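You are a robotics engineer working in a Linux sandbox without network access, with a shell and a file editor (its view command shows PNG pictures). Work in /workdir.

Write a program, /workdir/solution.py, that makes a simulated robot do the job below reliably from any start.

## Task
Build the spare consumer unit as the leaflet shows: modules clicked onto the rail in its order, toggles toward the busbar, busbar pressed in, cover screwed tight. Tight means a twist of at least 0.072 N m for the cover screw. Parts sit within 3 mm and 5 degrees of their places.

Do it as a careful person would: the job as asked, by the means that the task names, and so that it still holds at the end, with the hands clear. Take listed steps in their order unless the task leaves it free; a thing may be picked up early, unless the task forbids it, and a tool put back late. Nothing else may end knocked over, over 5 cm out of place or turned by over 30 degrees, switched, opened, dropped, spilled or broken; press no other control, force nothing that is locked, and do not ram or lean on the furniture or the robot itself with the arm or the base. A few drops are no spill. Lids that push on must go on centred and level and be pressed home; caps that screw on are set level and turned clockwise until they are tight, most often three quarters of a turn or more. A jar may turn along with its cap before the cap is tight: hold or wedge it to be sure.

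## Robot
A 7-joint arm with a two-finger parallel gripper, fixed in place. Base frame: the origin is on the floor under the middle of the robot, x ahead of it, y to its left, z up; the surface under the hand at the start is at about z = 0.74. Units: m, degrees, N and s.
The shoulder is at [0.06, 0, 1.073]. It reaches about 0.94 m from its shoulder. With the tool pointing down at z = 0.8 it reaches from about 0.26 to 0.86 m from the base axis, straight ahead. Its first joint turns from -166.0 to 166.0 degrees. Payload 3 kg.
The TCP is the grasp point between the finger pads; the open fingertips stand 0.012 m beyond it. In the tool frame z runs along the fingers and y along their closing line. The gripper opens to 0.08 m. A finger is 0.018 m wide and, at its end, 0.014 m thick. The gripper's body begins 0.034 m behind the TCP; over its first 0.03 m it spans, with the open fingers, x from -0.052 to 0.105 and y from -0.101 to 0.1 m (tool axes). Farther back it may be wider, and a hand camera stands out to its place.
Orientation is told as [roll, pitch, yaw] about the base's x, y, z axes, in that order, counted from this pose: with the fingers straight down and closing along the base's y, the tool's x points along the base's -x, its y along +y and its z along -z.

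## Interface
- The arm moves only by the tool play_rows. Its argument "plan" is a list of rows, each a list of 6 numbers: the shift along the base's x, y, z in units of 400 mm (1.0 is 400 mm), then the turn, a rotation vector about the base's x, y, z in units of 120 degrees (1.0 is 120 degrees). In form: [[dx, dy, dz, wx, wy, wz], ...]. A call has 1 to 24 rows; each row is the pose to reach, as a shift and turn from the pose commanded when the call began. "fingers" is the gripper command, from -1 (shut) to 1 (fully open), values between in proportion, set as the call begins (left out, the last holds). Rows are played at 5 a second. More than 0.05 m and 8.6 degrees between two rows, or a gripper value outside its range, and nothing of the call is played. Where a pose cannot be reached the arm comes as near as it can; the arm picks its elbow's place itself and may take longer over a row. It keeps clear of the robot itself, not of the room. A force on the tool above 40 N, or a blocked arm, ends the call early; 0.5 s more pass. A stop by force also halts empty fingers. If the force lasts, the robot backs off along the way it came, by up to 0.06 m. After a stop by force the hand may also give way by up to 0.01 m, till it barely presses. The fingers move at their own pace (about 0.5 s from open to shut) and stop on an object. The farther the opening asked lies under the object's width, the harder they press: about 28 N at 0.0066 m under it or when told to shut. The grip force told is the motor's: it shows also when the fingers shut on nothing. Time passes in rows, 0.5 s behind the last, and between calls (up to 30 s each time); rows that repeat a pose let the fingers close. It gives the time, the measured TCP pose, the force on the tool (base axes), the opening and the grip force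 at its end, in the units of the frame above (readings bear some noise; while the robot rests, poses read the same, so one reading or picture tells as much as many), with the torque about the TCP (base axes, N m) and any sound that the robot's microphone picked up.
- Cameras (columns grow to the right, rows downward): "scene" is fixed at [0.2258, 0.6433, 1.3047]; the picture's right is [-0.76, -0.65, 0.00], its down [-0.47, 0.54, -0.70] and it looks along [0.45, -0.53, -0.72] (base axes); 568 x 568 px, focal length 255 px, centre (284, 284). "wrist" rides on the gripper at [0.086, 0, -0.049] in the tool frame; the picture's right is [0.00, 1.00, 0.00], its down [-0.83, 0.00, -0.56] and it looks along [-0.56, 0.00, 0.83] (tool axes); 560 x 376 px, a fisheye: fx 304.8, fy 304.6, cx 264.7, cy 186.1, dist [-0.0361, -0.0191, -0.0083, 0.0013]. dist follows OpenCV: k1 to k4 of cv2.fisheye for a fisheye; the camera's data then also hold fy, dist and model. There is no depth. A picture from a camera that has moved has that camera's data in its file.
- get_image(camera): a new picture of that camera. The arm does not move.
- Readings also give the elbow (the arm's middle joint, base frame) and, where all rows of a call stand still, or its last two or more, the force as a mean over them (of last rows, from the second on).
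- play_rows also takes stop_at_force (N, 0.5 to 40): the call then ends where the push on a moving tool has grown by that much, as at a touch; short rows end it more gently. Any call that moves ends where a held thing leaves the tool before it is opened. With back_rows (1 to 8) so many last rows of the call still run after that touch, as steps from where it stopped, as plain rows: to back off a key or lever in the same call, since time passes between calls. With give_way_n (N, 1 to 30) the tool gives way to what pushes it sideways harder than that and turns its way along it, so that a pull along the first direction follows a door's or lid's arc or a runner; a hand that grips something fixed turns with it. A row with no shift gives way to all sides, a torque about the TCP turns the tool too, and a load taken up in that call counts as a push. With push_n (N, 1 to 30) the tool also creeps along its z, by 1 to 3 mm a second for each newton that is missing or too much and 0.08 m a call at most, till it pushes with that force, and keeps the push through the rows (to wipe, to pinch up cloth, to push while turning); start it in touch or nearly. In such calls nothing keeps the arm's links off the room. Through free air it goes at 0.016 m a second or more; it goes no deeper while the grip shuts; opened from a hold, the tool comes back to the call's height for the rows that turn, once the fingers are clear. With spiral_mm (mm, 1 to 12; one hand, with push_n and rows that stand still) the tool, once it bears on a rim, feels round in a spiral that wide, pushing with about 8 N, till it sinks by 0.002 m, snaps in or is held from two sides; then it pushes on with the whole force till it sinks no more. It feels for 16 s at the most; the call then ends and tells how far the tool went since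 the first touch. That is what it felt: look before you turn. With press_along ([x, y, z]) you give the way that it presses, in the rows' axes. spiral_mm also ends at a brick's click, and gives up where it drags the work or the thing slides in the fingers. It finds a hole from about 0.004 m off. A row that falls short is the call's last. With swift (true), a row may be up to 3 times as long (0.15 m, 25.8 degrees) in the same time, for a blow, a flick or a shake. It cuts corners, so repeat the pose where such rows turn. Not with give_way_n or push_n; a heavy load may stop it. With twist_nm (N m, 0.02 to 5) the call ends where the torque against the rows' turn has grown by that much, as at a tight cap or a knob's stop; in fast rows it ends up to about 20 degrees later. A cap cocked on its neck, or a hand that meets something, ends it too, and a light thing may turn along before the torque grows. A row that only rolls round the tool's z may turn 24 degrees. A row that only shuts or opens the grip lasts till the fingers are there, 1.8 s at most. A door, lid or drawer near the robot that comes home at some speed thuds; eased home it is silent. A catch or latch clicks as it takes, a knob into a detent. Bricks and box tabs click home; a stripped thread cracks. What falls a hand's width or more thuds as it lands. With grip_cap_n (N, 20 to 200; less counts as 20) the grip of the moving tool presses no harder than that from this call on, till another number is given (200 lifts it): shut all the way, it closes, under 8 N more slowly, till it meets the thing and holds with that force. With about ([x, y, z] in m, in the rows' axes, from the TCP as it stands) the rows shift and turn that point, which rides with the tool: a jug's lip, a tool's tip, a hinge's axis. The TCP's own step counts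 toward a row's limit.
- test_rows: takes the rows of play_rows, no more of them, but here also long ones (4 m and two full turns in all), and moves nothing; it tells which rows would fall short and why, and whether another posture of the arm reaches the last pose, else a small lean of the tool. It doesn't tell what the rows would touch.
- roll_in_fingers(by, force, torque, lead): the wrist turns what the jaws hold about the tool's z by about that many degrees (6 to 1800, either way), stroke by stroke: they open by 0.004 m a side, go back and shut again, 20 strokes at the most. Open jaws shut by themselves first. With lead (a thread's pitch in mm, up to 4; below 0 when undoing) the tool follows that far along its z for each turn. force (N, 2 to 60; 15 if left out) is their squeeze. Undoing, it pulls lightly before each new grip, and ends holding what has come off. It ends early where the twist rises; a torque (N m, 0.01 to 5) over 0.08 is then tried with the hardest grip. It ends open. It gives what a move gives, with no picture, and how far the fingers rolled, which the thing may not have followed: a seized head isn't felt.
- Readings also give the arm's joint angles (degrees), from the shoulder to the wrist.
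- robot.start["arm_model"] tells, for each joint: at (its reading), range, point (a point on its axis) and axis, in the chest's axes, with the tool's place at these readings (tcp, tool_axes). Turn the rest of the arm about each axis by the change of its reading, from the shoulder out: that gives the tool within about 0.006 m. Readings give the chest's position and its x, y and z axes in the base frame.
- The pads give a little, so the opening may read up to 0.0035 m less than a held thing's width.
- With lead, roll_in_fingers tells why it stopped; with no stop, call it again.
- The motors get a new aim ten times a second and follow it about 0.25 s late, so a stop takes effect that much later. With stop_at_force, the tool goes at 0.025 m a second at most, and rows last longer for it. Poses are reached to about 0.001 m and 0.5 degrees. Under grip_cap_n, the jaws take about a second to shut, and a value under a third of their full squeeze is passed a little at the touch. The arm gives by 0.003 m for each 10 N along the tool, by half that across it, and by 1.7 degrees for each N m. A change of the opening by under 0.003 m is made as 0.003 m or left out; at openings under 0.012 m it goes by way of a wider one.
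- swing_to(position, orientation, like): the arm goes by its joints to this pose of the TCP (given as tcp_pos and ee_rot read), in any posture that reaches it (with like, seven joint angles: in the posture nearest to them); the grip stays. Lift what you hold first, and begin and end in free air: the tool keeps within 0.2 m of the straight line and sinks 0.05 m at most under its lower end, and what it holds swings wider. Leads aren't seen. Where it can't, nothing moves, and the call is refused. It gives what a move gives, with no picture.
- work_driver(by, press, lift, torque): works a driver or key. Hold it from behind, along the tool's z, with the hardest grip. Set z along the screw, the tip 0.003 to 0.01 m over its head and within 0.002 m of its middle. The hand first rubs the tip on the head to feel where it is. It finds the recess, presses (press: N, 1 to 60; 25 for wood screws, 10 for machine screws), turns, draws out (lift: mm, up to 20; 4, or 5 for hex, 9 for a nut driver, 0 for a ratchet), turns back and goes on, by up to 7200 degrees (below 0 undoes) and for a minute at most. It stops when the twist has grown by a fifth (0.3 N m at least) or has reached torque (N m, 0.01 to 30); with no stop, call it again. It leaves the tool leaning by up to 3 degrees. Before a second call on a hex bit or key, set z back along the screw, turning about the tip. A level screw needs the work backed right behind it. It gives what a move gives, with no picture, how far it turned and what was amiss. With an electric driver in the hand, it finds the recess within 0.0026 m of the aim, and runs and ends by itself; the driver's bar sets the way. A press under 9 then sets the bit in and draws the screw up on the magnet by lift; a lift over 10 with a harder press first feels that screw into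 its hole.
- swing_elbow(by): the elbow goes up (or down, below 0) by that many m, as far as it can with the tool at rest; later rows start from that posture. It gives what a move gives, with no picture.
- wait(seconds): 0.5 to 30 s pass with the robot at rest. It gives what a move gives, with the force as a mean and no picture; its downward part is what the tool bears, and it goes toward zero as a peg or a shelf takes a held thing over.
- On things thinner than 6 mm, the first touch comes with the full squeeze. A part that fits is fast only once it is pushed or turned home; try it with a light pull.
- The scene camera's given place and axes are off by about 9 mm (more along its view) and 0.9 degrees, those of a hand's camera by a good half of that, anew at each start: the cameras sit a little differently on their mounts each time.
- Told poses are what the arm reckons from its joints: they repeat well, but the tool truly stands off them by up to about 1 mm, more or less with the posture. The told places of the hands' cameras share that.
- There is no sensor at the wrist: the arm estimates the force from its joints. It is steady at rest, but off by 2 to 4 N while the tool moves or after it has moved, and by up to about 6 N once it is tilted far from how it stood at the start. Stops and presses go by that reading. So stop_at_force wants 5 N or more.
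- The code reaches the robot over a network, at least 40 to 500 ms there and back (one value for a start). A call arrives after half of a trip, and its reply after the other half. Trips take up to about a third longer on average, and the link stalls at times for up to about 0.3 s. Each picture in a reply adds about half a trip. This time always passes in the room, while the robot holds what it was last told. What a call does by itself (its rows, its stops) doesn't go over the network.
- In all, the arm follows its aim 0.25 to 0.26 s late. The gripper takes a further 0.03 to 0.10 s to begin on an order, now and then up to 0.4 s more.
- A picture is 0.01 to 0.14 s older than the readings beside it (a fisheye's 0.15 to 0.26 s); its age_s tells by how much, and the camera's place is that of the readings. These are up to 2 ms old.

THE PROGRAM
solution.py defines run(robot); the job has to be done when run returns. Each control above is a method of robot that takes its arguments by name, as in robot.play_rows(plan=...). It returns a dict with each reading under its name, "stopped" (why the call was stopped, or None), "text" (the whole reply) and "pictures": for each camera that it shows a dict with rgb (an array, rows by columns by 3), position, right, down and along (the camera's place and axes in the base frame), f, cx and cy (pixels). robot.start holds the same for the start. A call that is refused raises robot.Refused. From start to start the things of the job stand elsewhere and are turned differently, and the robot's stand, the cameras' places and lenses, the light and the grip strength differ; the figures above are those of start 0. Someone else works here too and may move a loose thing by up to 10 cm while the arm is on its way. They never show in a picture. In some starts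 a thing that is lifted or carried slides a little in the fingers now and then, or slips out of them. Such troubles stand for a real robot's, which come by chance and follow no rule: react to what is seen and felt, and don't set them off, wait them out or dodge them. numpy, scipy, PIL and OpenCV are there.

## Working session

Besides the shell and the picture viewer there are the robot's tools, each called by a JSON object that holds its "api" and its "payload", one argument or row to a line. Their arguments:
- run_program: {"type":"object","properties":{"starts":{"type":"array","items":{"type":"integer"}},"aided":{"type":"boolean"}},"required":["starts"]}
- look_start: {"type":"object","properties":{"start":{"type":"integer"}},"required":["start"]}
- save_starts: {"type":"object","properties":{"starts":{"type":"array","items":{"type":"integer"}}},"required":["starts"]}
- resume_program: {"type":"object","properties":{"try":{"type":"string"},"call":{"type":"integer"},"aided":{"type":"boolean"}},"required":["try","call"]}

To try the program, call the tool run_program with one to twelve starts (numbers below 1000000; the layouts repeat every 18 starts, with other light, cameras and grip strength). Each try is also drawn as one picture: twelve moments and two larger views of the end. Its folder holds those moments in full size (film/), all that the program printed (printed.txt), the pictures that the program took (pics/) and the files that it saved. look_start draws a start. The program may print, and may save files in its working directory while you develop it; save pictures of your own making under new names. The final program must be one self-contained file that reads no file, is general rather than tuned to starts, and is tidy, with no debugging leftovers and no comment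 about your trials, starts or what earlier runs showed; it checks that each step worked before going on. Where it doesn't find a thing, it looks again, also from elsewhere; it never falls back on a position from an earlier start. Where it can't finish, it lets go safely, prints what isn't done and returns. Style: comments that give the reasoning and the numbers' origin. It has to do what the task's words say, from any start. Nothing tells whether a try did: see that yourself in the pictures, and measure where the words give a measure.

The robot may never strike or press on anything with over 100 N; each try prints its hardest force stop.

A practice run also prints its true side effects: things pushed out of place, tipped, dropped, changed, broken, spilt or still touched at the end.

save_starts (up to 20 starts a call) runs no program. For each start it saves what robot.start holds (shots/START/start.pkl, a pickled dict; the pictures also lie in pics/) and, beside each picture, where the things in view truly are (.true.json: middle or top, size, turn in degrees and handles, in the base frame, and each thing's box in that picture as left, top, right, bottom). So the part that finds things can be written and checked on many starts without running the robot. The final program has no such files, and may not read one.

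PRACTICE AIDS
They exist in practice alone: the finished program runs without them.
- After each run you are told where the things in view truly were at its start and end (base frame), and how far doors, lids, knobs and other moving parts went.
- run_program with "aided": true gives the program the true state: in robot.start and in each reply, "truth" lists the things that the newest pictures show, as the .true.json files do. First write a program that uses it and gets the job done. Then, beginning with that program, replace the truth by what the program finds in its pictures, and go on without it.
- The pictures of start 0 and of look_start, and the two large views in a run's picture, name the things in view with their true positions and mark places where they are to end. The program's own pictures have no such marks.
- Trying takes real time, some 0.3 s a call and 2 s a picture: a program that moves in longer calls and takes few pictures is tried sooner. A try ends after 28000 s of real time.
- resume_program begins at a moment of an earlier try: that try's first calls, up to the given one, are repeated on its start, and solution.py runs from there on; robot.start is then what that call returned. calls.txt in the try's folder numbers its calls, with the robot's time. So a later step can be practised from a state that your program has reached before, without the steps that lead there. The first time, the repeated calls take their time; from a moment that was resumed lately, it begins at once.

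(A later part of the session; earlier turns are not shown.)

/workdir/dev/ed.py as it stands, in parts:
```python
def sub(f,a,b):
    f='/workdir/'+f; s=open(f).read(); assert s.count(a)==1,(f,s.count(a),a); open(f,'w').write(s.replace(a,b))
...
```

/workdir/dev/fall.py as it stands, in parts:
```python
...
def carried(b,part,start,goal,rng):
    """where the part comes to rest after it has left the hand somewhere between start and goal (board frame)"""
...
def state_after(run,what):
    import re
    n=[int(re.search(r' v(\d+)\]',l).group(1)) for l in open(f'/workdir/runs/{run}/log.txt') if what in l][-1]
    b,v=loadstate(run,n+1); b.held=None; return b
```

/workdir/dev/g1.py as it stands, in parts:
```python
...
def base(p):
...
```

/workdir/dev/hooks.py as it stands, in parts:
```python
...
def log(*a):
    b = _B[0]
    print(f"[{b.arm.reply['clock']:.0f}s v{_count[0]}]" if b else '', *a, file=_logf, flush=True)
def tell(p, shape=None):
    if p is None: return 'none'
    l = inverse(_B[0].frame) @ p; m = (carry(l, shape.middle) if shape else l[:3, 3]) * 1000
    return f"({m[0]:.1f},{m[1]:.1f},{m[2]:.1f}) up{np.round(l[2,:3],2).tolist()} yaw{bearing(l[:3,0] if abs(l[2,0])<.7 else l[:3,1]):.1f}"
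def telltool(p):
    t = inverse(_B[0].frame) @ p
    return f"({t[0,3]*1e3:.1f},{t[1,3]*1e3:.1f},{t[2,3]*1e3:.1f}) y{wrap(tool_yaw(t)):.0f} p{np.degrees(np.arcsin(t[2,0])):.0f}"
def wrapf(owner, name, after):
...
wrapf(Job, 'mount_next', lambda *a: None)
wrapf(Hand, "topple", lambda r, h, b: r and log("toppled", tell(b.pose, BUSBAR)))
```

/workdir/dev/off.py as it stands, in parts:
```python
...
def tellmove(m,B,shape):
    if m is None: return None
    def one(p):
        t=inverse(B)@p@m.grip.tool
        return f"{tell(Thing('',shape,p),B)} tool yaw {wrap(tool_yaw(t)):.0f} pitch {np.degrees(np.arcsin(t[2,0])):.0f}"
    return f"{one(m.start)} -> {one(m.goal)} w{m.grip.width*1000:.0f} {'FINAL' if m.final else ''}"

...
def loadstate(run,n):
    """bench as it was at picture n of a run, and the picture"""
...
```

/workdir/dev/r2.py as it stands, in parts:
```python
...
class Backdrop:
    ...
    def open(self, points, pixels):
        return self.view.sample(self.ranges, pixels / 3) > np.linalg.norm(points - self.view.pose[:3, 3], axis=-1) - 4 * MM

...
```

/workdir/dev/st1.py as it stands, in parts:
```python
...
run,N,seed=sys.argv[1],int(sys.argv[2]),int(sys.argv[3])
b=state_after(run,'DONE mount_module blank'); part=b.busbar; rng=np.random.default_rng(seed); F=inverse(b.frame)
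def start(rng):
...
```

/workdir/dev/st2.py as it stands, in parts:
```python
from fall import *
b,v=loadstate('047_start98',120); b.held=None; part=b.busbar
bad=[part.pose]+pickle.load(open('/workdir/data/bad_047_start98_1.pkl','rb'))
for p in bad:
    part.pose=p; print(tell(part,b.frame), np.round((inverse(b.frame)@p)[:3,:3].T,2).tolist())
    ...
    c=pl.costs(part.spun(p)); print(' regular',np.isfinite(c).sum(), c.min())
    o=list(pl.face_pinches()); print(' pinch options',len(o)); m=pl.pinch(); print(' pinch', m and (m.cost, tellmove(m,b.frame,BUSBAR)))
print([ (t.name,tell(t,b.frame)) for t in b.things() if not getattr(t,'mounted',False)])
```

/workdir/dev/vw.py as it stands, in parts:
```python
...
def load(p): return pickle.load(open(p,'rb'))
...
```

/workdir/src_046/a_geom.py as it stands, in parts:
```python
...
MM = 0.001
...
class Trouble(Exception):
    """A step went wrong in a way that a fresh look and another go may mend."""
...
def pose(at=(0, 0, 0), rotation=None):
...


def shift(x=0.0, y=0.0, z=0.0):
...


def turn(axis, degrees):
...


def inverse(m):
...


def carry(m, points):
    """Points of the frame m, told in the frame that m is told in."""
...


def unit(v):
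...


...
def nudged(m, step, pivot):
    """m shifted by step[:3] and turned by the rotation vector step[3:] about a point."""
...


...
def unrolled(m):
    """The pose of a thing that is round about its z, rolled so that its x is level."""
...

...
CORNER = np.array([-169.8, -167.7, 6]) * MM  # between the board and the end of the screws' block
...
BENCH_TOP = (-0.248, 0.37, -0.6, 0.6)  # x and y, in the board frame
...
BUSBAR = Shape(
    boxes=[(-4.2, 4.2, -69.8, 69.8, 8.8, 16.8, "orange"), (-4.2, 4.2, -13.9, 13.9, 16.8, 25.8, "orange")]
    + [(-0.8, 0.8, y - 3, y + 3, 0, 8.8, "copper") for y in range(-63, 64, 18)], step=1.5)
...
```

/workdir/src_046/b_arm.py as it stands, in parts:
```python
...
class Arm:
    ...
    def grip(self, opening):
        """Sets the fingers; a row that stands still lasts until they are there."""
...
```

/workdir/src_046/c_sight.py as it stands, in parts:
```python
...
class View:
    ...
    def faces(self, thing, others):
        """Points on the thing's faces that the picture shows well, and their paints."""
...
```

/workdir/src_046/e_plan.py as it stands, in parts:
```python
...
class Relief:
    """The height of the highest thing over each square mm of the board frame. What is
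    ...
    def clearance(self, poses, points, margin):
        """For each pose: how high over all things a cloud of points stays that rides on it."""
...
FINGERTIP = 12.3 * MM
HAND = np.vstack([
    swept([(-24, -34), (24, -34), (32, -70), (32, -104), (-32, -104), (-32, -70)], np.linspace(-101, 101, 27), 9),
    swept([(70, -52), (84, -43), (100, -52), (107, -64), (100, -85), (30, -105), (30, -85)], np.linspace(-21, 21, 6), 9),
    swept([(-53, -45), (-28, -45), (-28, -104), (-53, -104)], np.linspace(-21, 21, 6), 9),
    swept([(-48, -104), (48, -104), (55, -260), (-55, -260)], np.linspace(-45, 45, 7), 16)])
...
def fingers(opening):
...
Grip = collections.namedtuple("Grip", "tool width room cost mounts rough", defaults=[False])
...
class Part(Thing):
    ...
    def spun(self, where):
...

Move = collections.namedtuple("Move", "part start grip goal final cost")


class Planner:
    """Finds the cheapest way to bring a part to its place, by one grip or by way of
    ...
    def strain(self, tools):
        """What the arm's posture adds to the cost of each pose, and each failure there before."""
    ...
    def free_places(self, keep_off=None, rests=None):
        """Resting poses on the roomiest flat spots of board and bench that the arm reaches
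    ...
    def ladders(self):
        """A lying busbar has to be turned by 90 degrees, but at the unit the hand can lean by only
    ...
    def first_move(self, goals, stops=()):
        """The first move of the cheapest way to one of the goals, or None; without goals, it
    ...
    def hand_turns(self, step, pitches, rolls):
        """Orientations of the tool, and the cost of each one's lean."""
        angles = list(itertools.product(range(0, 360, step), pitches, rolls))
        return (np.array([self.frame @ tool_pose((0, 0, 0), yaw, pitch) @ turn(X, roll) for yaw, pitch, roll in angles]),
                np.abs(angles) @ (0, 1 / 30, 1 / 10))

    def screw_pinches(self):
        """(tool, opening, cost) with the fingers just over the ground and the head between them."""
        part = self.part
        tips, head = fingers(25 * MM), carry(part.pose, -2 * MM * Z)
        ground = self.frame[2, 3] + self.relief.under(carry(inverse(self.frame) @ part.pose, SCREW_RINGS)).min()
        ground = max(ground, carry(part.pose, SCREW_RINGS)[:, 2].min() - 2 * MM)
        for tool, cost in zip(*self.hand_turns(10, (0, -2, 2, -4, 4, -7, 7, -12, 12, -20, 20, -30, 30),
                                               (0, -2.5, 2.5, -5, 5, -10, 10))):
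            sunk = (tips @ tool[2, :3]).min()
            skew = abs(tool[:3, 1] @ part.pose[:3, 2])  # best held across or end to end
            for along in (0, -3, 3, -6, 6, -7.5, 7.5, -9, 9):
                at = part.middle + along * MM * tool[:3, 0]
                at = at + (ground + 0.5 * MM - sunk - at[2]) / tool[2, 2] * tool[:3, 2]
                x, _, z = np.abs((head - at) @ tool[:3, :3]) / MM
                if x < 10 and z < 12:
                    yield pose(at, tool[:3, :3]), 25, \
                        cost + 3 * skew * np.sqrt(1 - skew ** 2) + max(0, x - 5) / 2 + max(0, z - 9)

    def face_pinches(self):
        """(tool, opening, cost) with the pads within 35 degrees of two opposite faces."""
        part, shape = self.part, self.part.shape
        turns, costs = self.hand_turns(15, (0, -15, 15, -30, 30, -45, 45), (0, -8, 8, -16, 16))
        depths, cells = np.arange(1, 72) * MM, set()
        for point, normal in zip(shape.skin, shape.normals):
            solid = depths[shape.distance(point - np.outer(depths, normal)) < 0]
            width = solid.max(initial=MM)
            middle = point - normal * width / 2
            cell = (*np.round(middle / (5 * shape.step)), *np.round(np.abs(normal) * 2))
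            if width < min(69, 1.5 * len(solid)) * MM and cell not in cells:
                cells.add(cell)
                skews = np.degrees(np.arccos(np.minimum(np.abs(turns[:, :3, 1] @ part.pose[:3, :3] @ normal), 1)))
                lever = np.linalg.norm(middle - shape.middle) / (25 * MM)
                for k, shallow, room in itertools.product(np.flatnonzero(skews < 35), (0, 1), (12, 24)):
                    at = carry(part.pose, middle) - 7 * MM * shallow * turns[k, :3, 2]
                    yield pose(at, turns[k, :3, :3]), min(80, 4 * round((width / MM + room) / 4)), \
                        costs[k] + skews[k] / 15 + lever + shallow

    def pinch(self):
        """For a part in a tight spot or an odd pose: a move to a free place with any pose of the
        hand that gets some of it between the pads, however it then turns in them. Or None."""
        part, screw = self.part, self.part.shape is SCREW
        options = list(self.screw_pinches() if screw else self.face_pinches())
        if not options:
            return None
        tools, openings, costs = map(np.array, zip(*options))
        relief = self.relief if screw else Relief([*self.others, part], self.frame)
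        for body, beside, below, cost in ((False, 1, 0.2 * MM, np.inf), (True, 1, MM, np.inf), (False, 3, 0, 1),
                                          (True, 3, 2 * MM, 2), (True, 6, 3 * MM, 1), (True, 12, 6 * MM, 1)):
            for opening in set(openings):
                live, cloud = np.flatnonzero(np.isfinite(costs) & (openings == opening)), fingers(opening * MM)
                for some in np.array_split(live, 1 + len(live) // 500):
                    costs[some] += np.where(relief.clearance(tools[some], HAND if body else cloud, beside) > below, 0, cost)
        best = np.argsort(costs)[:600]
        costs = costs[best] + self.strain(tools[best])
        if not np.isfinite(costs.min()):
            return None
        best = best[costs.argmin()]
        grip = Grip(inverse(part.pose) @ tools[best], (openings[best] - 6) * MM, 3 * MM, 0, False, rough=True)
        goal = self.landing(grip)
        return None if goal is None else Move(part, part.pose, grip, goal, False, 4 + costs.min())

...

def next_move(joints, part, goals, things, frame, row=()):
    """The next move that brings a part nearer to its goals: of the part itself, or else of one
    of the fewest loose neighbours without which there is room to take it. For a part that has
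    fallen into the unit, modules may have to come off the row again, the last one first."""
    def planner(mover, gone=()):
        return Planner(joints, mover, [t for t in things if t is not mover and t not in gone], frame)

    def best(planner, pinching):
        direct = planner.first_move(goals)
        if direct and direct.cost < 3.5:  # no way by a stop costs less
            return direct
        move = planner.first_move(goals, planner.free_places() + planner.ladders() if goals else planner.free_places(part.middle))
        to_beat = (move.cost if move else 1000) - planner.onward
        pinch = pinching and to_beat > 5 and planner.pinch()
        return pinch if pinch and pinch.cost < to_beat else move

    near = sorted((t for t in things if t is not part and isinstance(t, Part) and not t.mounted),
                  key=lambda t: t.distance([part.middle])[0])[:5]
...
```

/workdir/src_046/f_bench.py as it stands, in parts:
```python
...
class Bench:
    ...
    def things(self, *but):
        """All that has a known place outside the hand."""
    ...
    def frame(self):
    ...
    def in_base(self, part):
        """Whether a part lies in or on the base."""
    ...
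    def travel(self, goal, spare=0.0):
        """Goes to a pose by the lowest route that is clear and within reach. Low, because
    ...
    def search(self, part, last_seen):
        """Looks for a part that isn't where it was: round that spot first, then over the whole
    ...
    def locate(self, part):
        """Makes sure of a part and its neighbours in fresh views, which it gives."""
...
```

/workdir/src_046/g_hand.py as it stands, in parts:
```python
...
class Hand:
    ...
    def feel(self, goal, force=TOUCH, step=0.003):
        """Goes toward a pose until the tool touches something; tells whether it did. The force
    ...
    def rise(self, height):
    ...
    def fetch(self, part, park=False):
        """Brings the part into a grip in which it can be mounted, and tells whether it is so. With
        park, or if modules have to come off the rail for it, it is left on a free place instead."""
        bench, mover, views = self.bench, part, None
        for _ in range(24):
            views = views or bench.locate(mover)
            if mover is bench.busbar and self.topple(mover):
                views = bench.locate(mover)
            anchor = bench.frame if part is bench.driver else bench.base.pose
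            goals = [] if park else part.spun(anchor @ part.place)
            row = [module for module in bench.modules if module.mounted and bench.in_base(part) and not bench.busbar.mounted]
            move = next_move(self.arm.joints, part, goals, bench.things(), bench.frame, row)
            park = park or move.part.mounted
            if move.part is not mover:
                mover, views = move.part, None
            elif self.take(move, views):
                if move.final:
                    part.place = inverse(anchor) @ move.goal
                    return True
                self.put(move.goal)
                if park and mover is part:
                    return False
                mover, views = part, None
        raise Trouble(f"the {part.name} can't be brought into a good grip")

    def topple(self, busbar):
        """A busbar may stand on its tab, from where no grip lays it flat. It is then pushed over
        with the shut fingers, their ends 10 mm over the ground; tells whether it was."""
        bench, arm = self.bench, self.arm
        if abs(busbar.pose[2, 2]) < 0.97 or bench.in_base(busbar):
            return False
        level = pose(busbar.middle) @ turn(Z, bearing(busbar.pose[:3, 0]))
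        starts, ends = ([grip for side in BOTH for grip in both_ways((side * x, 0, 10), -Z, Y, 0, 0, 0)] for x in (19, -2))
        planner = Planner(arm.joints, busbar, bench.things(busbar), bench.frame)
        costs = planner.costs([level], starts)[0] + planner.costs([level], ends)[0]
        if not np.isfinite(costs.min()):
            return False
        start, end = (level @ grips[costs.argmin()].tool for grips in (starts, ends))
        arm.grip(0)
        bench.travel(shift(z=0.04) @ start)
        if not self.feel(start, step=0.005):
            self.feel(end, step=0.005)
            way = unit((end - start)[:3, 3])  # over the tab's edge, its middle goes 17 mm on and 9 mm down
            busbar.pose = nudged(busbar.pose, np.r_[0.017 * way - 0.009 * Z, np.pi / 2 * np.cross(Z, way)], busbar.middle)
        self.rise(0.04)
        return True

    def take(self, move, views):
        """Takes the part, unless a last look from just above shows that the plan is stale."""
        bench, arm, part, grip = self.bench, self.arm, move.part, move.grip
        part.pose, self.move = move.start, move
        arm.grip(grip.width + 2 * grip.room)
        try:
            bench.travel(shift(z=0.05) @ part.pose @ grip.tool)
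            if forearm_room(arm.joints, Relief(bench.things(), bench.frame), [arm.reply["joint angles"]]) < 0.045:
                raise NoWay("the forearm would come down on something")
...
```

```bash
cd /workdir; cat > dev/st3.py <<'EOF'
from fall import *
import re
kind,N,seed=sys.argv[1],int(sys.argv[2]),int(sys.argv[3]); rng=np.random.default_rng(seed); runs=sys.argv[4:]
out=[]; t0=time.time()
def marks(run,what): return [int(re.search(r' v(\d+)\]',l).group(1)) for l in open(f'/workdir/runs/{run}/log.txt') if what in l]
for i in range(N):
    run=runs[i%len(runs)]
    n={'module':rng.choice(marks(run,'DONE mount_module')[:-1]),'busbar':marks(run,'DONE mount_module blank')[-1],'screw':marks(run,'DONE mount_cover')[-1],'driver':marks(run,'DONE set_screw')[1]}[kind]+1
    b,v=loadstate(run,n); b.held=None; F=inverse(b.frame); B=F@b.base.pose
    if kind=='module': part=next((m for m in b.modules if not m.mounted),None)
    if kind=='busbar': part=b.busbar
    if kind=='screw': part=b.screws[rng.integers(2)]
    if kind=='driver': part=b.driver
    if part is None or part.pose is None: continue
    start,goal=F@part.pose,B@part.place
    if kind=='busbar':
        k=rng.random(); start=start if k<.3 else shift(-.15,0,.003) if k<.7 else shift(-.205,rng.uniform(-.3,.3),-.01)@turn(Y,28)
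    if kind=='screw': start=pose(start[:3,3])
    if kind=='driver': start,goal=[(pose(CORNER),shift(-.02,-.175,.03)),(shift(-.02,-.175,.03),shift(-.04,rng.choice([-.1,.1]),.08)),(shift(0,rng.choice([-.113,.113]),.09),pose(start[:3,3]))][rng.integers(3)]
    part.pose=next(carried(b,part,start,goal,rng)); t=time.time()
    out.append((run,n,(b.loose+b.screws).index(part),part.pose))
pickle.dump(out,open(f'/workdir/data/drops_{kind}.pkl','wb')); print(len(out),round(time.time()-t0))
EOF
cat > dev/st4.py <<'EOF'
"""plans for saved drops: st4.py kind [indices]"""
from fall import *
kind=sys.argv[1]; drops=pickle.load(open(f'/workdir/data/drops_{kind}.pkl','rb'))
idx=eval(sys.argv[2]) if len(sys.argv)>2 else range(len(drops)); t0=time.time(); tally=collections.Counter()
for i in idx:
    run,n,k,p=drops[i]; b,v=loadstate(run,n); b.held=None; part=(b.loose+b.screws)[k]; part.pose=unrolled(p) if part.shape.round else p; F=inverse(b.frame); t=time.time()
    row=[m for m in b.modules if m.mounted and b.in_base(part) and not b.busbar.mounted]
    anchor=b.frame if part is b.driver else b.base.pose
    if (F@p)[2,3]<-.05: what='floor'
    else:
        try:
            m=next_move(b.arm.joints,part,part.spun(anchor@part.place),b.things(),b.frame,row)
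            what='shove' if m.grip.width==0 else 'pinch' if m.grip.rough else 'ok'
            if m.part is not part: what=('row ' if m.part.mounted else 'other ')+what
        except Trouble: what='NONE'
    tally[what]+=1
    if what not in('ok','pinch') or len(sys.argv)>3: print(i,what,run[4:],part.name,tell(part,b.frame),len(row),round(time.time()-t),m.part.name if what.startswith('oth') else '',flush=True)
print(dict(tally),round(time.time()-t0))
EOF
export OMP_NUM_THREADS=1; R="047_start102 047_start110 047_start94 047_start96 047_start100 047_start105 044_start73 044_start79 044_start86 044_start88"
(./o st3.py module 100 1 $R; ./o st3.py screw 100 2 $R) & (./o st3.py busbar 80 3 $R;  ./o st3.py driver 80 4 $R); wait
(timeout 420 ./o st4.py module > /tmp/m.txt 2>&1 &); timeout 200 ./o st4.py screw; timeout 220 ./o st4.py driver; cat /tmp/m.txt
```

```text
80 47
100 58
80 41
100 49
17 other ok start79 cover screw (-137.2,-280.4,3.6) up[0.0, 0.99, 0.14] yaw101 0 3 screwdriver
22 other pinch start94 cover screw (-151.0,-262.9,5.9) up[0.0, 0.98, -0.19] yaw136 0 6 cover screw
28 NONE start86 cover screw (-51.2,139.0,3.6) up[-0.0, 0.99, 0.14] yaw25 0 1 
33 NONE start96 cover screw (-86.9,-59.9,3.6) up[0.0, 0.99, 0.14] yaw123 0 3 
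52 NONE start94 cover screw (-35.0,-147.1,3.6) up[0.0, 0.99, 0.14] yaw143 0 2 
56 NONE start73 cover screw (-87.3,111.8,3.6) up[0.0, 0.99, 0.14] yaw26 0 1 
57 NONE start79 cover screw (-83.6,-132.7,3.6) up[0.0, 0.99, 0.14] yaw96 0 2 
5 floor start105 screwdriver (-904.3,190.4,-8619.8) up[-0.0, 0.65, -0.76] yaw60 0 0 
10 floor start102 screwdriver (-409.0,-388.7,-3294.6) up[0.0, 0.4, -0.92] yaw-174 0 0 
15 floor start105 screwdriver (-515.6,-165.4,-6278.5) up[0.0, 0.13, 0.99] yaw164 0 0 
18 floor start86 screwdriver (-1257.5,-41.4,-7444.0) up[-0.0, 0.79, -0.61] yaw-97 0 0 
20 floor start102 screwdriver (-753.9,-151.9,-8512.6) up[0.0, 0.75, 0.66] yaw92 0 0 
25 floor start105 screwdriver (-717.0,-330.9,-8415.3) up[0.0, 0.78, 0.63] yaw-71 0 0 
28 NONE start86 screwdriver (130.4,-113.3,2.0) up[0.0, 1.0, 0.04] yaw-179 0 2 
32 floor start94 screwdriver (-597.3,-466.2,-7818.5) up[0.0, 1.0, 0.06] yaw104 0 0 
39 floor start88 screwdriver (-756.1,-603.5,-5871.0) up[-0.0, 0.86, 0.52] yaw106 0 0 
41 NONE start110 screwdriver (114.0,-199.5,2.1) up[0.0, 1.0, 0.03] yaw179 0 2 
45 floor start105 screwdriver (-604.2,64.8,-3034.0) up[0.0, 0.41, -0.91] yaw-123 0 0 
50 floor start102 screwdriver (-299.4,-164.7,-1267.1) up[-0.0, 0.57, 0.82] yaw-111 0 0 
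52 floor start94 screwdriver (-677.0,-508.3,-8178.3) up[0.0, 0.92, 0.39] yaw108 0 0 
59 floor start88 screwdriver (-889.5,-440.6,-10235.4) up[-0.0, 0.76, 0.64] yaw114 0 0 
61 floor start110 screwdriver (-681.4,-691.3,-6397.8) up[0.0, 0.35, 0.94] yaw148 0 0 
71 floor start110 screwdriver (-1088.0,-450.4,-8761.4) up[-0.0, 0.76, -0.65] yaw91 0 0 
73 floor start96 screwdriver (-1560.9,-376.6,-9734.5) up[-0.0, 0.32, 0.95] yaw95 0 0 
74 floor start100 screwdriver (-493.1,-477.0,-3640.7) up[0.0, 0.95, 0.3] yaw110 0 0 
76 floor start73 screwdriver (-838.7,-22.6,-7493.3) up[0.0, 0.81, 0.59] yaw83 0 0 
77 floor start79 screwdriver (-940.9,-72.8,-7674.1) up[-0.0, 0.16, 0.99] yaw-76 0 0 
78 floor start86 screwdriver (-1045.5,-465.6,-8497.2) up[-0.0, 0.13, 0.99] yaw-70 0 0 
79 floor start88 screwdriver (-1590.5,-1204.1,-10723.2) up[0.0, 0.59, 0.8] yaw-62 0 0 
{'ok': 46, 'floor': 20, 'pinch': 12, 'NONE': 2} 129
9 other ok start88 safety switch (18.1,256.7,17.7) up[-0.0, -1.0, -0.0] yaw8 0 16 red breaker
11 other ok start110 blue breaker (-76.2,195.7,8.7) up[-0.0, -1.0, -0.0] yaw1 0 13 yellow breaker
34 other ok start100 blue breaker (-83.1,194.1,8.7) up[-0.0, -1.0, -0.0] yaw-3 0 15 yellow breaker
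38 row ok start86 blue breaker (-20.4,62.7,19.6) up[0.16, 0.99, -0.03] yaw-11 5 33 
48 other ok start86 red breaker (-124.9,95.5,14.5) up[-0.0, 0.99, 0.16] yaw12 0 14 blue breaker
```

```bash
cd /workdir; cat /tmp/m.txt; cat > /tmp/e1.py <<'EOF'
from ed import *
f='src/e_plan.py'
sub(f,'''Move = collections.namedtuple("Move", "part start grip goal final cost")
''','''# push: for a shove, which has a grip of no width, how far the fingers go and which way.
Move = collections.namedtuple("Move", "part start grip goal final cost push", defaults=[None])
''')
sub(f,'''self.hand_turns(10, (0, -2, 2, -4, 4, -7, 7, -12, 12, -20, 20, -30, 30),
                                               (0, -2.5, 2.5, -5, 5, -10, 10))):''','''self.hand_turns(10, (2, 4, 7, 12, 16, 20, 25, 30, 36), (2.5, 5, 10))):''')
sub(f,'''        """Orientations of the tool, and the cost of each one's lean."""
        angles = list(itertools.product(range(0, 360, step), pitches, rolls))
''','''        """Orientations of the tool, upright and leaning either way, and the cost of each one's lean."""
        angles = list(itertools.product(range(0, 360, step), *([0, *leans, *np.negative(leans)] for leans in (pitches, rolls))))
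''')
sub(f,"self.hand_turns(15, (0, -15, 15, -30, 30, -45, 45), (0, -8, 8, -16, 16))","self.hand_turns(15, (15, 30, 45), (8, 16))")
sub(f,'''                for k, shallow, room in itertools.product(np.flatnonzero(skews < 35), (0, 1), (12, 24)):
                    at = carry(part.pose, middle) - 7 * MM * shallow * turns[k, :3, 2]
                    yield pose(at, turns[k, :3, :3]), min(80, 4 * round((width / MM + room) / 4)), \\
                        costs[k] + skews[k] / 15 + lever + shallow
''','''                square = skews < 35
                for (x, z, cost), room in itertools.product(((0, 0, 0), (0, 7, 1), (-9, 7, 2), (9, 7, 2)), (12, 24)):
                    tools = pose(carry(part.pose, middle) - self.frame[:3, 3]) @ turns[square] @ shift(x * MM, 0, -z * MM)
                    yield from zip(tools, itertools.repeat(min(80, 4 * round((width / MM + room) / 4))),
                                   (costs + skews / 15)[square] + lever + cost)
''')
sub(f,'''

def next_move(''','''
    def come_to_rest(self, where):
        """The part as it would lie if it were let go there."""
        shape = self.part.shape
        up = max((where[:3, :3] @ spun[2, :3] for rest in shape.rests for spun in self.part.spun(rest)), key=lambda v: v[2])
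        where = nudged(where, np.r_[0, 0, 0, unit(np.cross(up, Z)) * np.arccos(min(1, up[2]))], carry(where, shape.middle))
        return shift(z=-self.relief.clearance(where, shape.edges, 0)[0]) @ where

    def ways_out(self):
        """(way, distance, goal): how far along each of the board's axes, which its walls and steps
        follow, the part would have to slide before there is a good grip for it."""
        part = self.part
        for way in np.vstack([self.frame[:3, :2].T, -self.frame[:3, :2].T]):
            for distance in np.arange(0.02, 0.19, 0.02):
                place = pose(way * distance) @ part.pose
                x, y, _ = carry(inverse(self.frame) @ place, part.shape.middle)
                if self.relief.clearance(place, part.shape.edges, 0)[0] < -3 * MM \\
                        or x < BENCH_TOP[0] + 0.03 or abs(y) > BENCH_TOP[3] - 0.05:
                    break
                goal = self.come_to_rest(place)
                if self.costs(part.spun(goal)[::3]).min() < 4:
                    yield way, distance, goal
                    break

    def shove(self):
        """For a part that the open fingers can't get round: a push with the shut ones, their ends
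        3 mm under its middle or as low as the ground allows. Or None."""
        part, relief, tips, moves = self.part, self.relief, fingers(0), []
        alone, ends = Relief([part], self.frame), tips[tips[:, 2] > -7 * MM][::2]
        length = part.pose[:3, np.argmax(part.shape.high - part.shape.low)]
        for way, distance, goal in self.ways_out():
            run = np.array([pose(way * s) for s in np.arange(-part.shape.radius - 0.035, distance, 0.004)])
            for tool, cost in zip(*self.hand_turns(30, (12, 20, 28, 36), ())):
                for aside in (0, -6, 6, -12, 12, -20, 20):
                    at = part.middle + aside * MM * np.cross(Z, way) - FINGERTIP * tool[:3, 2] * (1, 1, 0)
                    path = run @ pose(at - ((tips @ tool[2, :3]).min() + 3 * MM) * Z, tool[:3, :3])
                    first = np.argmax(alone.clearance(path, ends, 2) < 0) - 1
                    path = path[max(first, 0):first + 3 + round(distance / 0.004)]
                    path = shift(z=max(0, 0.8 * MM - relief.clearance(path, tips, 1).min())) @ path
                    if first >= 0 and alone.clearance(path[:5], ends, 0).min() < -2 * MM \\
                            and relief.clearance(path[::-4], HAND, 3).min() > 2 * MM:
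                        # Pushed end on or off its middle, a part tends to turn aside.
                        moves.append(Move(part, part.pose, Grip(inverse(part.pose) @ path[0], 0, 0, 0, False), goal, False,
                                          5 + cost + abs(aside) / 10 + abs(way @ length) + 10 * distance,
                                          path[-1, :3, 3] - path[0, :3, 3]))
        if not moves:
            return None
        starts = np.array([move.start @ move.grip.tool for move in moves])
        costs = self.strain(starts) + self.strain(np.array([pose(move.push) for move in moves]) @ starts) \\
            + [move.cost for move in moves]
        return moves[costs.argmin()] if np.isfinite(costs.min()) else None


def next_move(''')
sub(f,'''        return pinch if pinch and pinch.cost < to_beat else move

''','''        return pinch if pinch and pinch.cost < to_beat else move or pinching and planner.shove()

    # A busbar may stand on its tab, from where no grip lays it flat.
    move = part.shape is BUSBAR and part.pose[2, 2] < -0.97 and planner(part).shove()
    if move:
        return move
''')
f='src/g_hand.py'
sub(f,'''            if mover is bench.busbar and self.topple(mover):
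                views = bench.locate(mover)
''','')
sub(f,'''            elif self.take(move, views):
''','''            elif move.push is not None:
                self.shove(move)
                views = None
            elif self.take(move, views):
''')
s=open(f).read(); a=s.index('    def topple('); z=s.index('    def take(')
s=s[:a]+'''    def shove(self, move):
        """Pushes a part along with the shut fingers. That is noted like a failure, so that
        it is done another way if it has to be done again."""
        part, start = move.part, move.start @ move.grip.tool
        part.failures.append(start)
        self.arm.grip(0)
        self.bench.travel(shift(z=0.05) @ start)
        if self.feel(start, step=0.005):
            if self.arm.pose[2, 3] > start[2, 3] + 3 * MM:
                raise Trouble(f"the fingers met something on their way to the {part.name}")
            self.rise(MM)
        if not self.feel(pose(move.push) @ self.arm.aim, step=0.005):
            part.pose = move.goal
        self.arm.move(pose(-4 * MM * unit(move.push)) @ self.arm.aim)
        self.rise(0.05)

'''+s[z:]
open(f,'w').write(s)
sub('dev/hooks.py','''wrapf(Hand, "topple", lambda r, h, b: r and log("toppled", tell(b.pose, BUSBAR)))''','''wrapf(Hand, "shove", lambda r, h, m: log("shoved", np.round(m.push @ h.bench.frame[:3, :3] * 1e3), tell(m.part.pose, m.part.shape), telltool(h.arm.pose)))''')
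EOF
PYTHONPATH=dev python3 /tmp/e1.py; export OMP_NUM_THREADS=1
(timeout 560 ./o st4.py busbar "range(0,80,2)" > /tmp/b.txt 2>&1 &); timeout 200 ./o st4.py screw "[28,33,52,56,57]" v;  timeout 300 ./o st4.py busbar "range(1,80,2)"; cat /tmp/b.txt
```

```text
9 other ok start88 safety switch (18.1,256.7,17.7) up[-0.0, -1.0, -0.0] yaw8 0 16 red breaker
11 other ok start110 blue breaker (-76.2,195.7,8.7) up[-0.0, -1.0, -0.0] yaw1 0 13 yellow breaker
34 other ok start100 blue breaker (-83.1,194.1,8.7) up[-0.0, -1.0, -0.0] yaw-3 0 15 yellow breaker
38 row ok start86 blue breaker (-20.4,62.7,19.6) up[0.16, 0.99, -0.03] yaw-11 5 33 
48 other ok start86 red breaker (-124.9,95.5,14.5) up[-0.0, 0.99, 0.16] yaw12 0 14 blue breaker
28 NONE start86 cover screw (-51.2,139.0,3.6) up[-0.0, 0.99, 0.14] yaw25 0 2 
33 NONE start96 cover screw (-86.9,-59.9,3.6) up[0.0, 0.99, 0.14] yaw123 0 6 
52 pinch start94 cover screw (-35.0,-147.1,3.6) up[0.0, 0.99, 0.14] yaw143 0 4 
56 shove start73 cover screw (-87.3,111.8,3.6) up[0.0, 0.99, 0.14] yaw26 0 4 
57 shove start79 cover screw (-83.6,-132.7,3.6) up[0.0, 0.99, 0.14] yaw96 0 3 
{'NONE': 2, 'pinch': 1, 'shove': 2} 21
1 row ok start110 busbar (-58.9,11.2,8.1) up[1.0, -0.0, 0.0] yaw89 9 48 
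3 row ok start96 busbar (-55.5,-1.9,8.1) up[-1.0, 0.0, 0.0] yaw92 9 45 
5 NONE start105 busbar (-56.7,7.4,8.1) up[-1.0, -0.0, 0.0] yaw88 9 43 
7 shove start79 busbar (-104.3,28.9,4.2) up[-1.0, -0.0, 0.0] yaw80 0 8 
9 NONE start88 busbar (-57.6,22.1,8.1) up[1.0, 0.0, 0.0] yaw88 9 40 
11 row ok start110 busbar (-64.3,9.9,17.0) up[-0.55, -0.0, -0.84] yaw180 9 28 
15 shove start105 busbar (-95.3,-1.7,4.2) up[-1.0, 0.0, 0.0] yaw85 0 8 
17 shove start79 busbar (-111.9,-15.0,4.2) up[-1.0, -0.0, 0.0] yaw102 0 6 
31 shove start110 busbar (-104.2,0.7,4.2) up[-1.0, 0.0, 0.0] yaw99 0 6 
0 row ok start102 busbar (-57.9,8.1,8.1) up[1.0, 0.0, 0.0] yaw89 9 52 
10 NONE start102 busbar (-55.5,7.1,8.1) up[-1.0, 0.0, 0.0] yaw88 9 42 
12 other ok start94 busbar (-90.4,-86.5,4.2) up[-1.0, 0.0, 0.0] yaw102 0 12 cover
14 NONE start100 busbar (-53.9,9.3,9.1) up[0.95, -0.0, 0.3] yaw89 9 34 
22 row ok start94 busbar (-60.8,15.9,15.1) up[-0.79, -0.0, -0.61] yaw90 9 23 
24 row ok start100 busbar (-61.0,10.9,14.7) up[-0.82, -0.0, -0.57] yaw90 9 21 
26 row ok start73 busbar (-63.4,14.1,16.5) up[0.27, -0.0, 0.96] yaw-3 9 50 
32 shove start94 busbar (-99.4,7.9,4.2) up[-1.0, 0.0, 0.0] yaw74 0 6 
48 shove start86 busbar (-100.2,6.5,4.2) up[-1.0, -0.0, 0.0] yaw102 0 5 
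```

```bash
cd /workdir; pkill -f st4.py; cat > dev/st5.py <<'EOF'
from fall import *
kind=sys.argv[1]; drops=pickle.load(open(f'/workdir/data/drops_{kind}.pkl','rb'))
for i in eval(sys.argv[2]):
    run,n,k,p=drops[i]; b,v=loadstate(run,n); b.held=None; part=(b.loose+b.screws)[k]; part.pose=unrolled(p) if part.shape.round else p
    gone=b.modules if kind=='busbar' else []
    pl=Planner(b.arm.joints,part,b.things(part,*gone),b.frame)
    print(i,run,tell(part,b.frame),'base',tell(b.base,b.frame)); t=time.time()
    print(' regular',pl.costs(part.spun(part.pose)).min(), 'first', tellmove(pl.first_move(part.spun(b.base.pose@part.place),pl.free_places()+pl.ladders()),b.frame,part.shape))
    m=pl.pinch(); print(' pinch',m and m.cost,round(time.time()-t,1))
    print(' ways',[(np.round(w@b.frame[:3,:3]).tolist(),round(d,2)) for w,d,g in pl.ways_out()]); m=pl.shove(); print(' shove',m and m.cost,round(time.time()-t,1))
    for mod in b.modules[::-1][:3] if gone else ():
        mv=Planner(b.arm.joints,mod,b.things(mod),b.frame); print('  ',mod.name,mv.costs([mod.pose]).min())
EOF
export OMP_NUM_THREADS=1; ./o st5.py busbar "[10,14,5,9]" & ./o st5.py screw "[28,33]" > /tmp/a.txt; wait; cat /tmp/a.txt
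```

```text
10 047_start102 (-55.5,7.1,8.1) up[-1.0, 0.0, 0.0] yaw88 base (0.6,0.7,34.5) up[-0.0, 0.0, 1.0] yaw0
 regular inf first None
 pinch None 3.1
 ways []
 shove None 3.1
   blank module 0.0
   yellow breaker 0.0
   yellow breaker 0.0
14 047_start100 (-53.9,9.3,9.1) up[0.95, -0.0, 0.3] yaw89 base (-0.0,0.4,34.5) up[-0.0, 0.0, 1.0] yaw0
 regular inf first None
 pinch None 2.0
 ways []
 shove None 2.1
   blank module 5.560273760951345e-12
   yellow breaker 4.079672284385101e-12
   yellow breaker 3.586332840046826e-12
5 047_start105 (-56.7,7.4,8.1) up[-1.0, -0.0, 0.0] yaw88 base (-0.2,0.4,34.5) up[-0.0, -0.0, 1.0] yaw-0
 regular inf first None
 pinch None 2.5
 ways []
 shove None 2.7
   blank module 0.0
   yellow breaker 0.0
   yellow breaker 0.0
9 044_start88 (-57.6,22.1,8.1) up[1.0, 0.0, 0.0] yaw88 base (0.8,0.6,34.5) up[0.0, 0.0, 1.0] yaw-0
 regular inf first None
 pinch None 2.5
 ways []
 shove None 2.6
   blank module 0.0
   yellow breaker 0.0
   yellow breaker 0.0
28 044_start86 (-51.2,139.0,3.6) up[-0.0, 0.99, 0.14] yaw25 base (-0.0,0.5,34.5) up[-0.0, 0.0, 1.0] yaw0
 regular inf first None
 pinch None 1.5
 ways [([-0.0, 1.0, 0.0], np.float64(0.04))]
 shove None 2.2
33 047_start96 (-86.9,-59.9,3.6) up[0.0, 0.99, 0.14] yaw123 base (0.5,0.4,34.5) up[0.0, 0.0, 1.0] yaw0
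 regular inf first None
 pinch None 1.4
 ways [([-1.0, -0.0, -0.0], np.float64(0.1))]
 shove None 2.3
```

```bash
cd /workdir; cat > /tmp/e1.py <<'EOF'
from ed import *
f='src/e_plan.py'
sub(f,'''    def face_pinches(self):
        """(tool, opening, cost) with the pads within 35 degrees of two opposite faces."""
''','''    def face_pinches(self, relief):
        """(tool, opening, cost) with the pads within 35 degrees of two opposite faces, whose middle is
        in theirs, or near their ends or corners. They come up to 3 mm higher where the relief asks it."""
''')
sub(f,'''                square = skews < 35
                for (x, z, cost), room in itertools.product(((0, 0, 0), (0, 7, 1), (-9, 7, 2), (9, 7, 2)), (12, 24)):
                    tools = pose(carry(part.pose, middle) - self.frame[:3, 3]) @ turns[square] @ shift(x * MM, 0, -z * MM)
                    yield from zip(tools, itertools.repeat(min(80, 4 * round((width / MM + room) / 4))),
                                   (costs + skews / 15)[square] + lever + cost)
''','''                square = skews < 35
                centred = pose(carry(part.pose, middle) - self.frame[:3, 3]) @ turns[square]
                for (x, z, cost), room in itertools.product(((0, 0, 0), (0, 7, 1), (-8, 7, 2), (8, 7, 2)), (12, 24)):
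                    tools, opening = centred @ shift(x * MM, 0, -z * MM), min(80, 4 * round((width / MM + room) / 4))
                    lifts = np.maximum(0, 0.6 - relief.clearance(tools, fingers(opening * MM), 1) / MM)
                    tools[:, 2, 3] += lifts * MM
                    totals = (costs + skews / 15)[square] + lever + cost + lifts / 3
                    yield from zip(tools[lifts < 3], itertools.repeat(opening), totals[lifts < 3])
''')
sub(f,'''        options = list(self.screw_pinches() if screw else self.face_pinches())
''','''        relief = self.relief if screw else Relief([*self.others, part], self.frame)
        options = list(self.screw_pinches() if screw else self.face_pinches(relief))
''')
sub(f,'''        tools, openings, costs = map(np.array, zip(*options))
        relief = self.relief if screw else Relief([*self.others, part], self.frame)
''','''        tools, openings, costs = map(np.array, zip(*options))
''')
sub(f,'''        part = self.part
        for way in np.vstack(''','''        part, clearance = self.part, functools.partial(self.relief.clearance, points=self.part.shape.edges, margin=0)
        least = min(0, clearance(part.pose)[0]) - 3 * MM  # it may lie partly under the cover's edge
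        for way in np.vstack(''')
sub(f,'''                if self.relief.clearance(place, part.shape.edges, 0)[0] < -3 * MM \\
                        or x < BENCH_TOP[0] + 0.03 or abs(y) > BENCH_TOP[3] - 0.05:
''','''                if clearance(place)[0] < least or x < BENCH_TOP[0] + 0.03 or abs(y) > BENCH_TOP[3] - 0.05:
''')
sub(f,"                if self.costs(part.spun(goal)[::3]).min() < 4:","                if goal[2, 3] < place[2, 3] + 0.01 and self.costs(part.spun(goal)[::3]).min() < 4:")
EOF
PYTHONPATH=dev python3 /tmp/e1.py; export OMP_NUM_THREADS=1
./o st5.py busbar "[10,14,5,9]" & ./o st5.py screw "[28,33]" > /tmp/a.txt; wait; cat /tmp/a.txt; sed -i 's/pl.face_pinches()/pl.face_pinches(Relief(b.things(),b.frame))/' dev/st2.py; ./o st2.py | head -8
```

```text
10 047_start102 (-55.5,7.1,8.1) up[-1.0, 0.0, 0.0] yaw88 base (0.6,0.7,34.5) up[-0.0, 0.0, 1.0] yaw0
 regular inf first None
 pinch 6.83046768467427 4.8
 ways [([1.0, -0.0, -0.0], np.float64(0.04))]
 shove None 5.4
   blank module 0.0
   yellow breaker 0.0
   yellow breaker 0.0
14 047_start100 (-53.9,9.3,9.1) up[0.95, -0.0, 0.3] yaw89 base (-0.0,0.4,34.5) up[-0.0, 0.0, 1.0] yaw0
 regular inf first None
 pinch 7.857988792365475 3.1
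 ways []
 shove None 3.2
   blank module 5.560273760951345e-12
   yellow breaker 4.079672284385101e-12
   yellow breaker 3.586332840046826e-12
5 047_start105 (-56.7,7.4,8.1) up[-1.0, -0.0, 0.0] yaw88 base (-0.2,0.4,34.5) up[-0.0, -0.0, 1.0] yaw-0
 regular inf first None
 pinch 6.771537253408365 4.5
 ways []
 shove None 4.6
   blank module 0.0
   yellow breaker 0.0
   yellow breaker 0.0
9 044_start88 (-57.6,22.1,8.1) up[1.0, 0.0, 0.0] yaw88 base (0.8,0.6,34.5) up[0.0, 0.0, 1.0] yaw-0
 regular inf first None
 pinch None 2.5
 ways [([1.0, 0.0, 0.0], np.float64(0.04)), ([-1.0, -0.0, -0.0], np.float64(0.04))]
 shove None 4.0
   blank module 0.0
   yellow breaker 0.0
   yellow breaker 0.0
28 044_start86 (-51.2,139.0,3.6) up[-0.0, 0.99, 0.14] yaw25 base (-0.0,0.5,34.5) up[-0.0, 0.0, 1.0] yaw0
 regular inf first None
 pinch None 1.3
 ways [([-0.0, 1.0, 0.0], np.float64(0.04)), ([-1.0, 0.0, -0.0], np.float64(0.06))]
 shove 7.2850754420969315 2.3
33 047_start96 (-86.9,-59.9,3.6) up[0.0, 0.99, 0.14] yaw123 base (0.5,0.4,34.5) up[0.0, 0.0, 1.0] yaw0
 regular inf first None
 pinch None 1.7
 ways [([-1.0, -0.0, -0.0], np.float64(0.1)), ([-0.0, -1.0, 0.0], np.float64(0.14))]
 shove None 3.7
(-204.6,301.8,-2.5) up[-0.9, 0.0, -0.44] yaw-90 [[0.44, -0.0, -0.9], [0.0, -1.0, 0.0], [-0.9, -0.0, -0.44]]
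 regular 0 inf
 pinch options 1452
 pinch (np.float64(9.178573543884962), '(-204.6,301.8,-2.5) up[-0.9, 0.0, -0.44] yaw-90 tool yaw 90 pitch -0 -> (-150.0,140.0,8.4) up[-0.98, 0.0, -0.18] yaw-120 tool yaw 60 pitch 0 w26 ')
(-60.1,3.8,16.8) up[0.0, -0.0, -1.0] yaw-176 [[-1.0, -0.07, 0.0], [-0.07, 1.0, -0.0], [-0.0, -0.0, -1.0]]
 regular 0 inf
 pinch options 0
 pinch None
```

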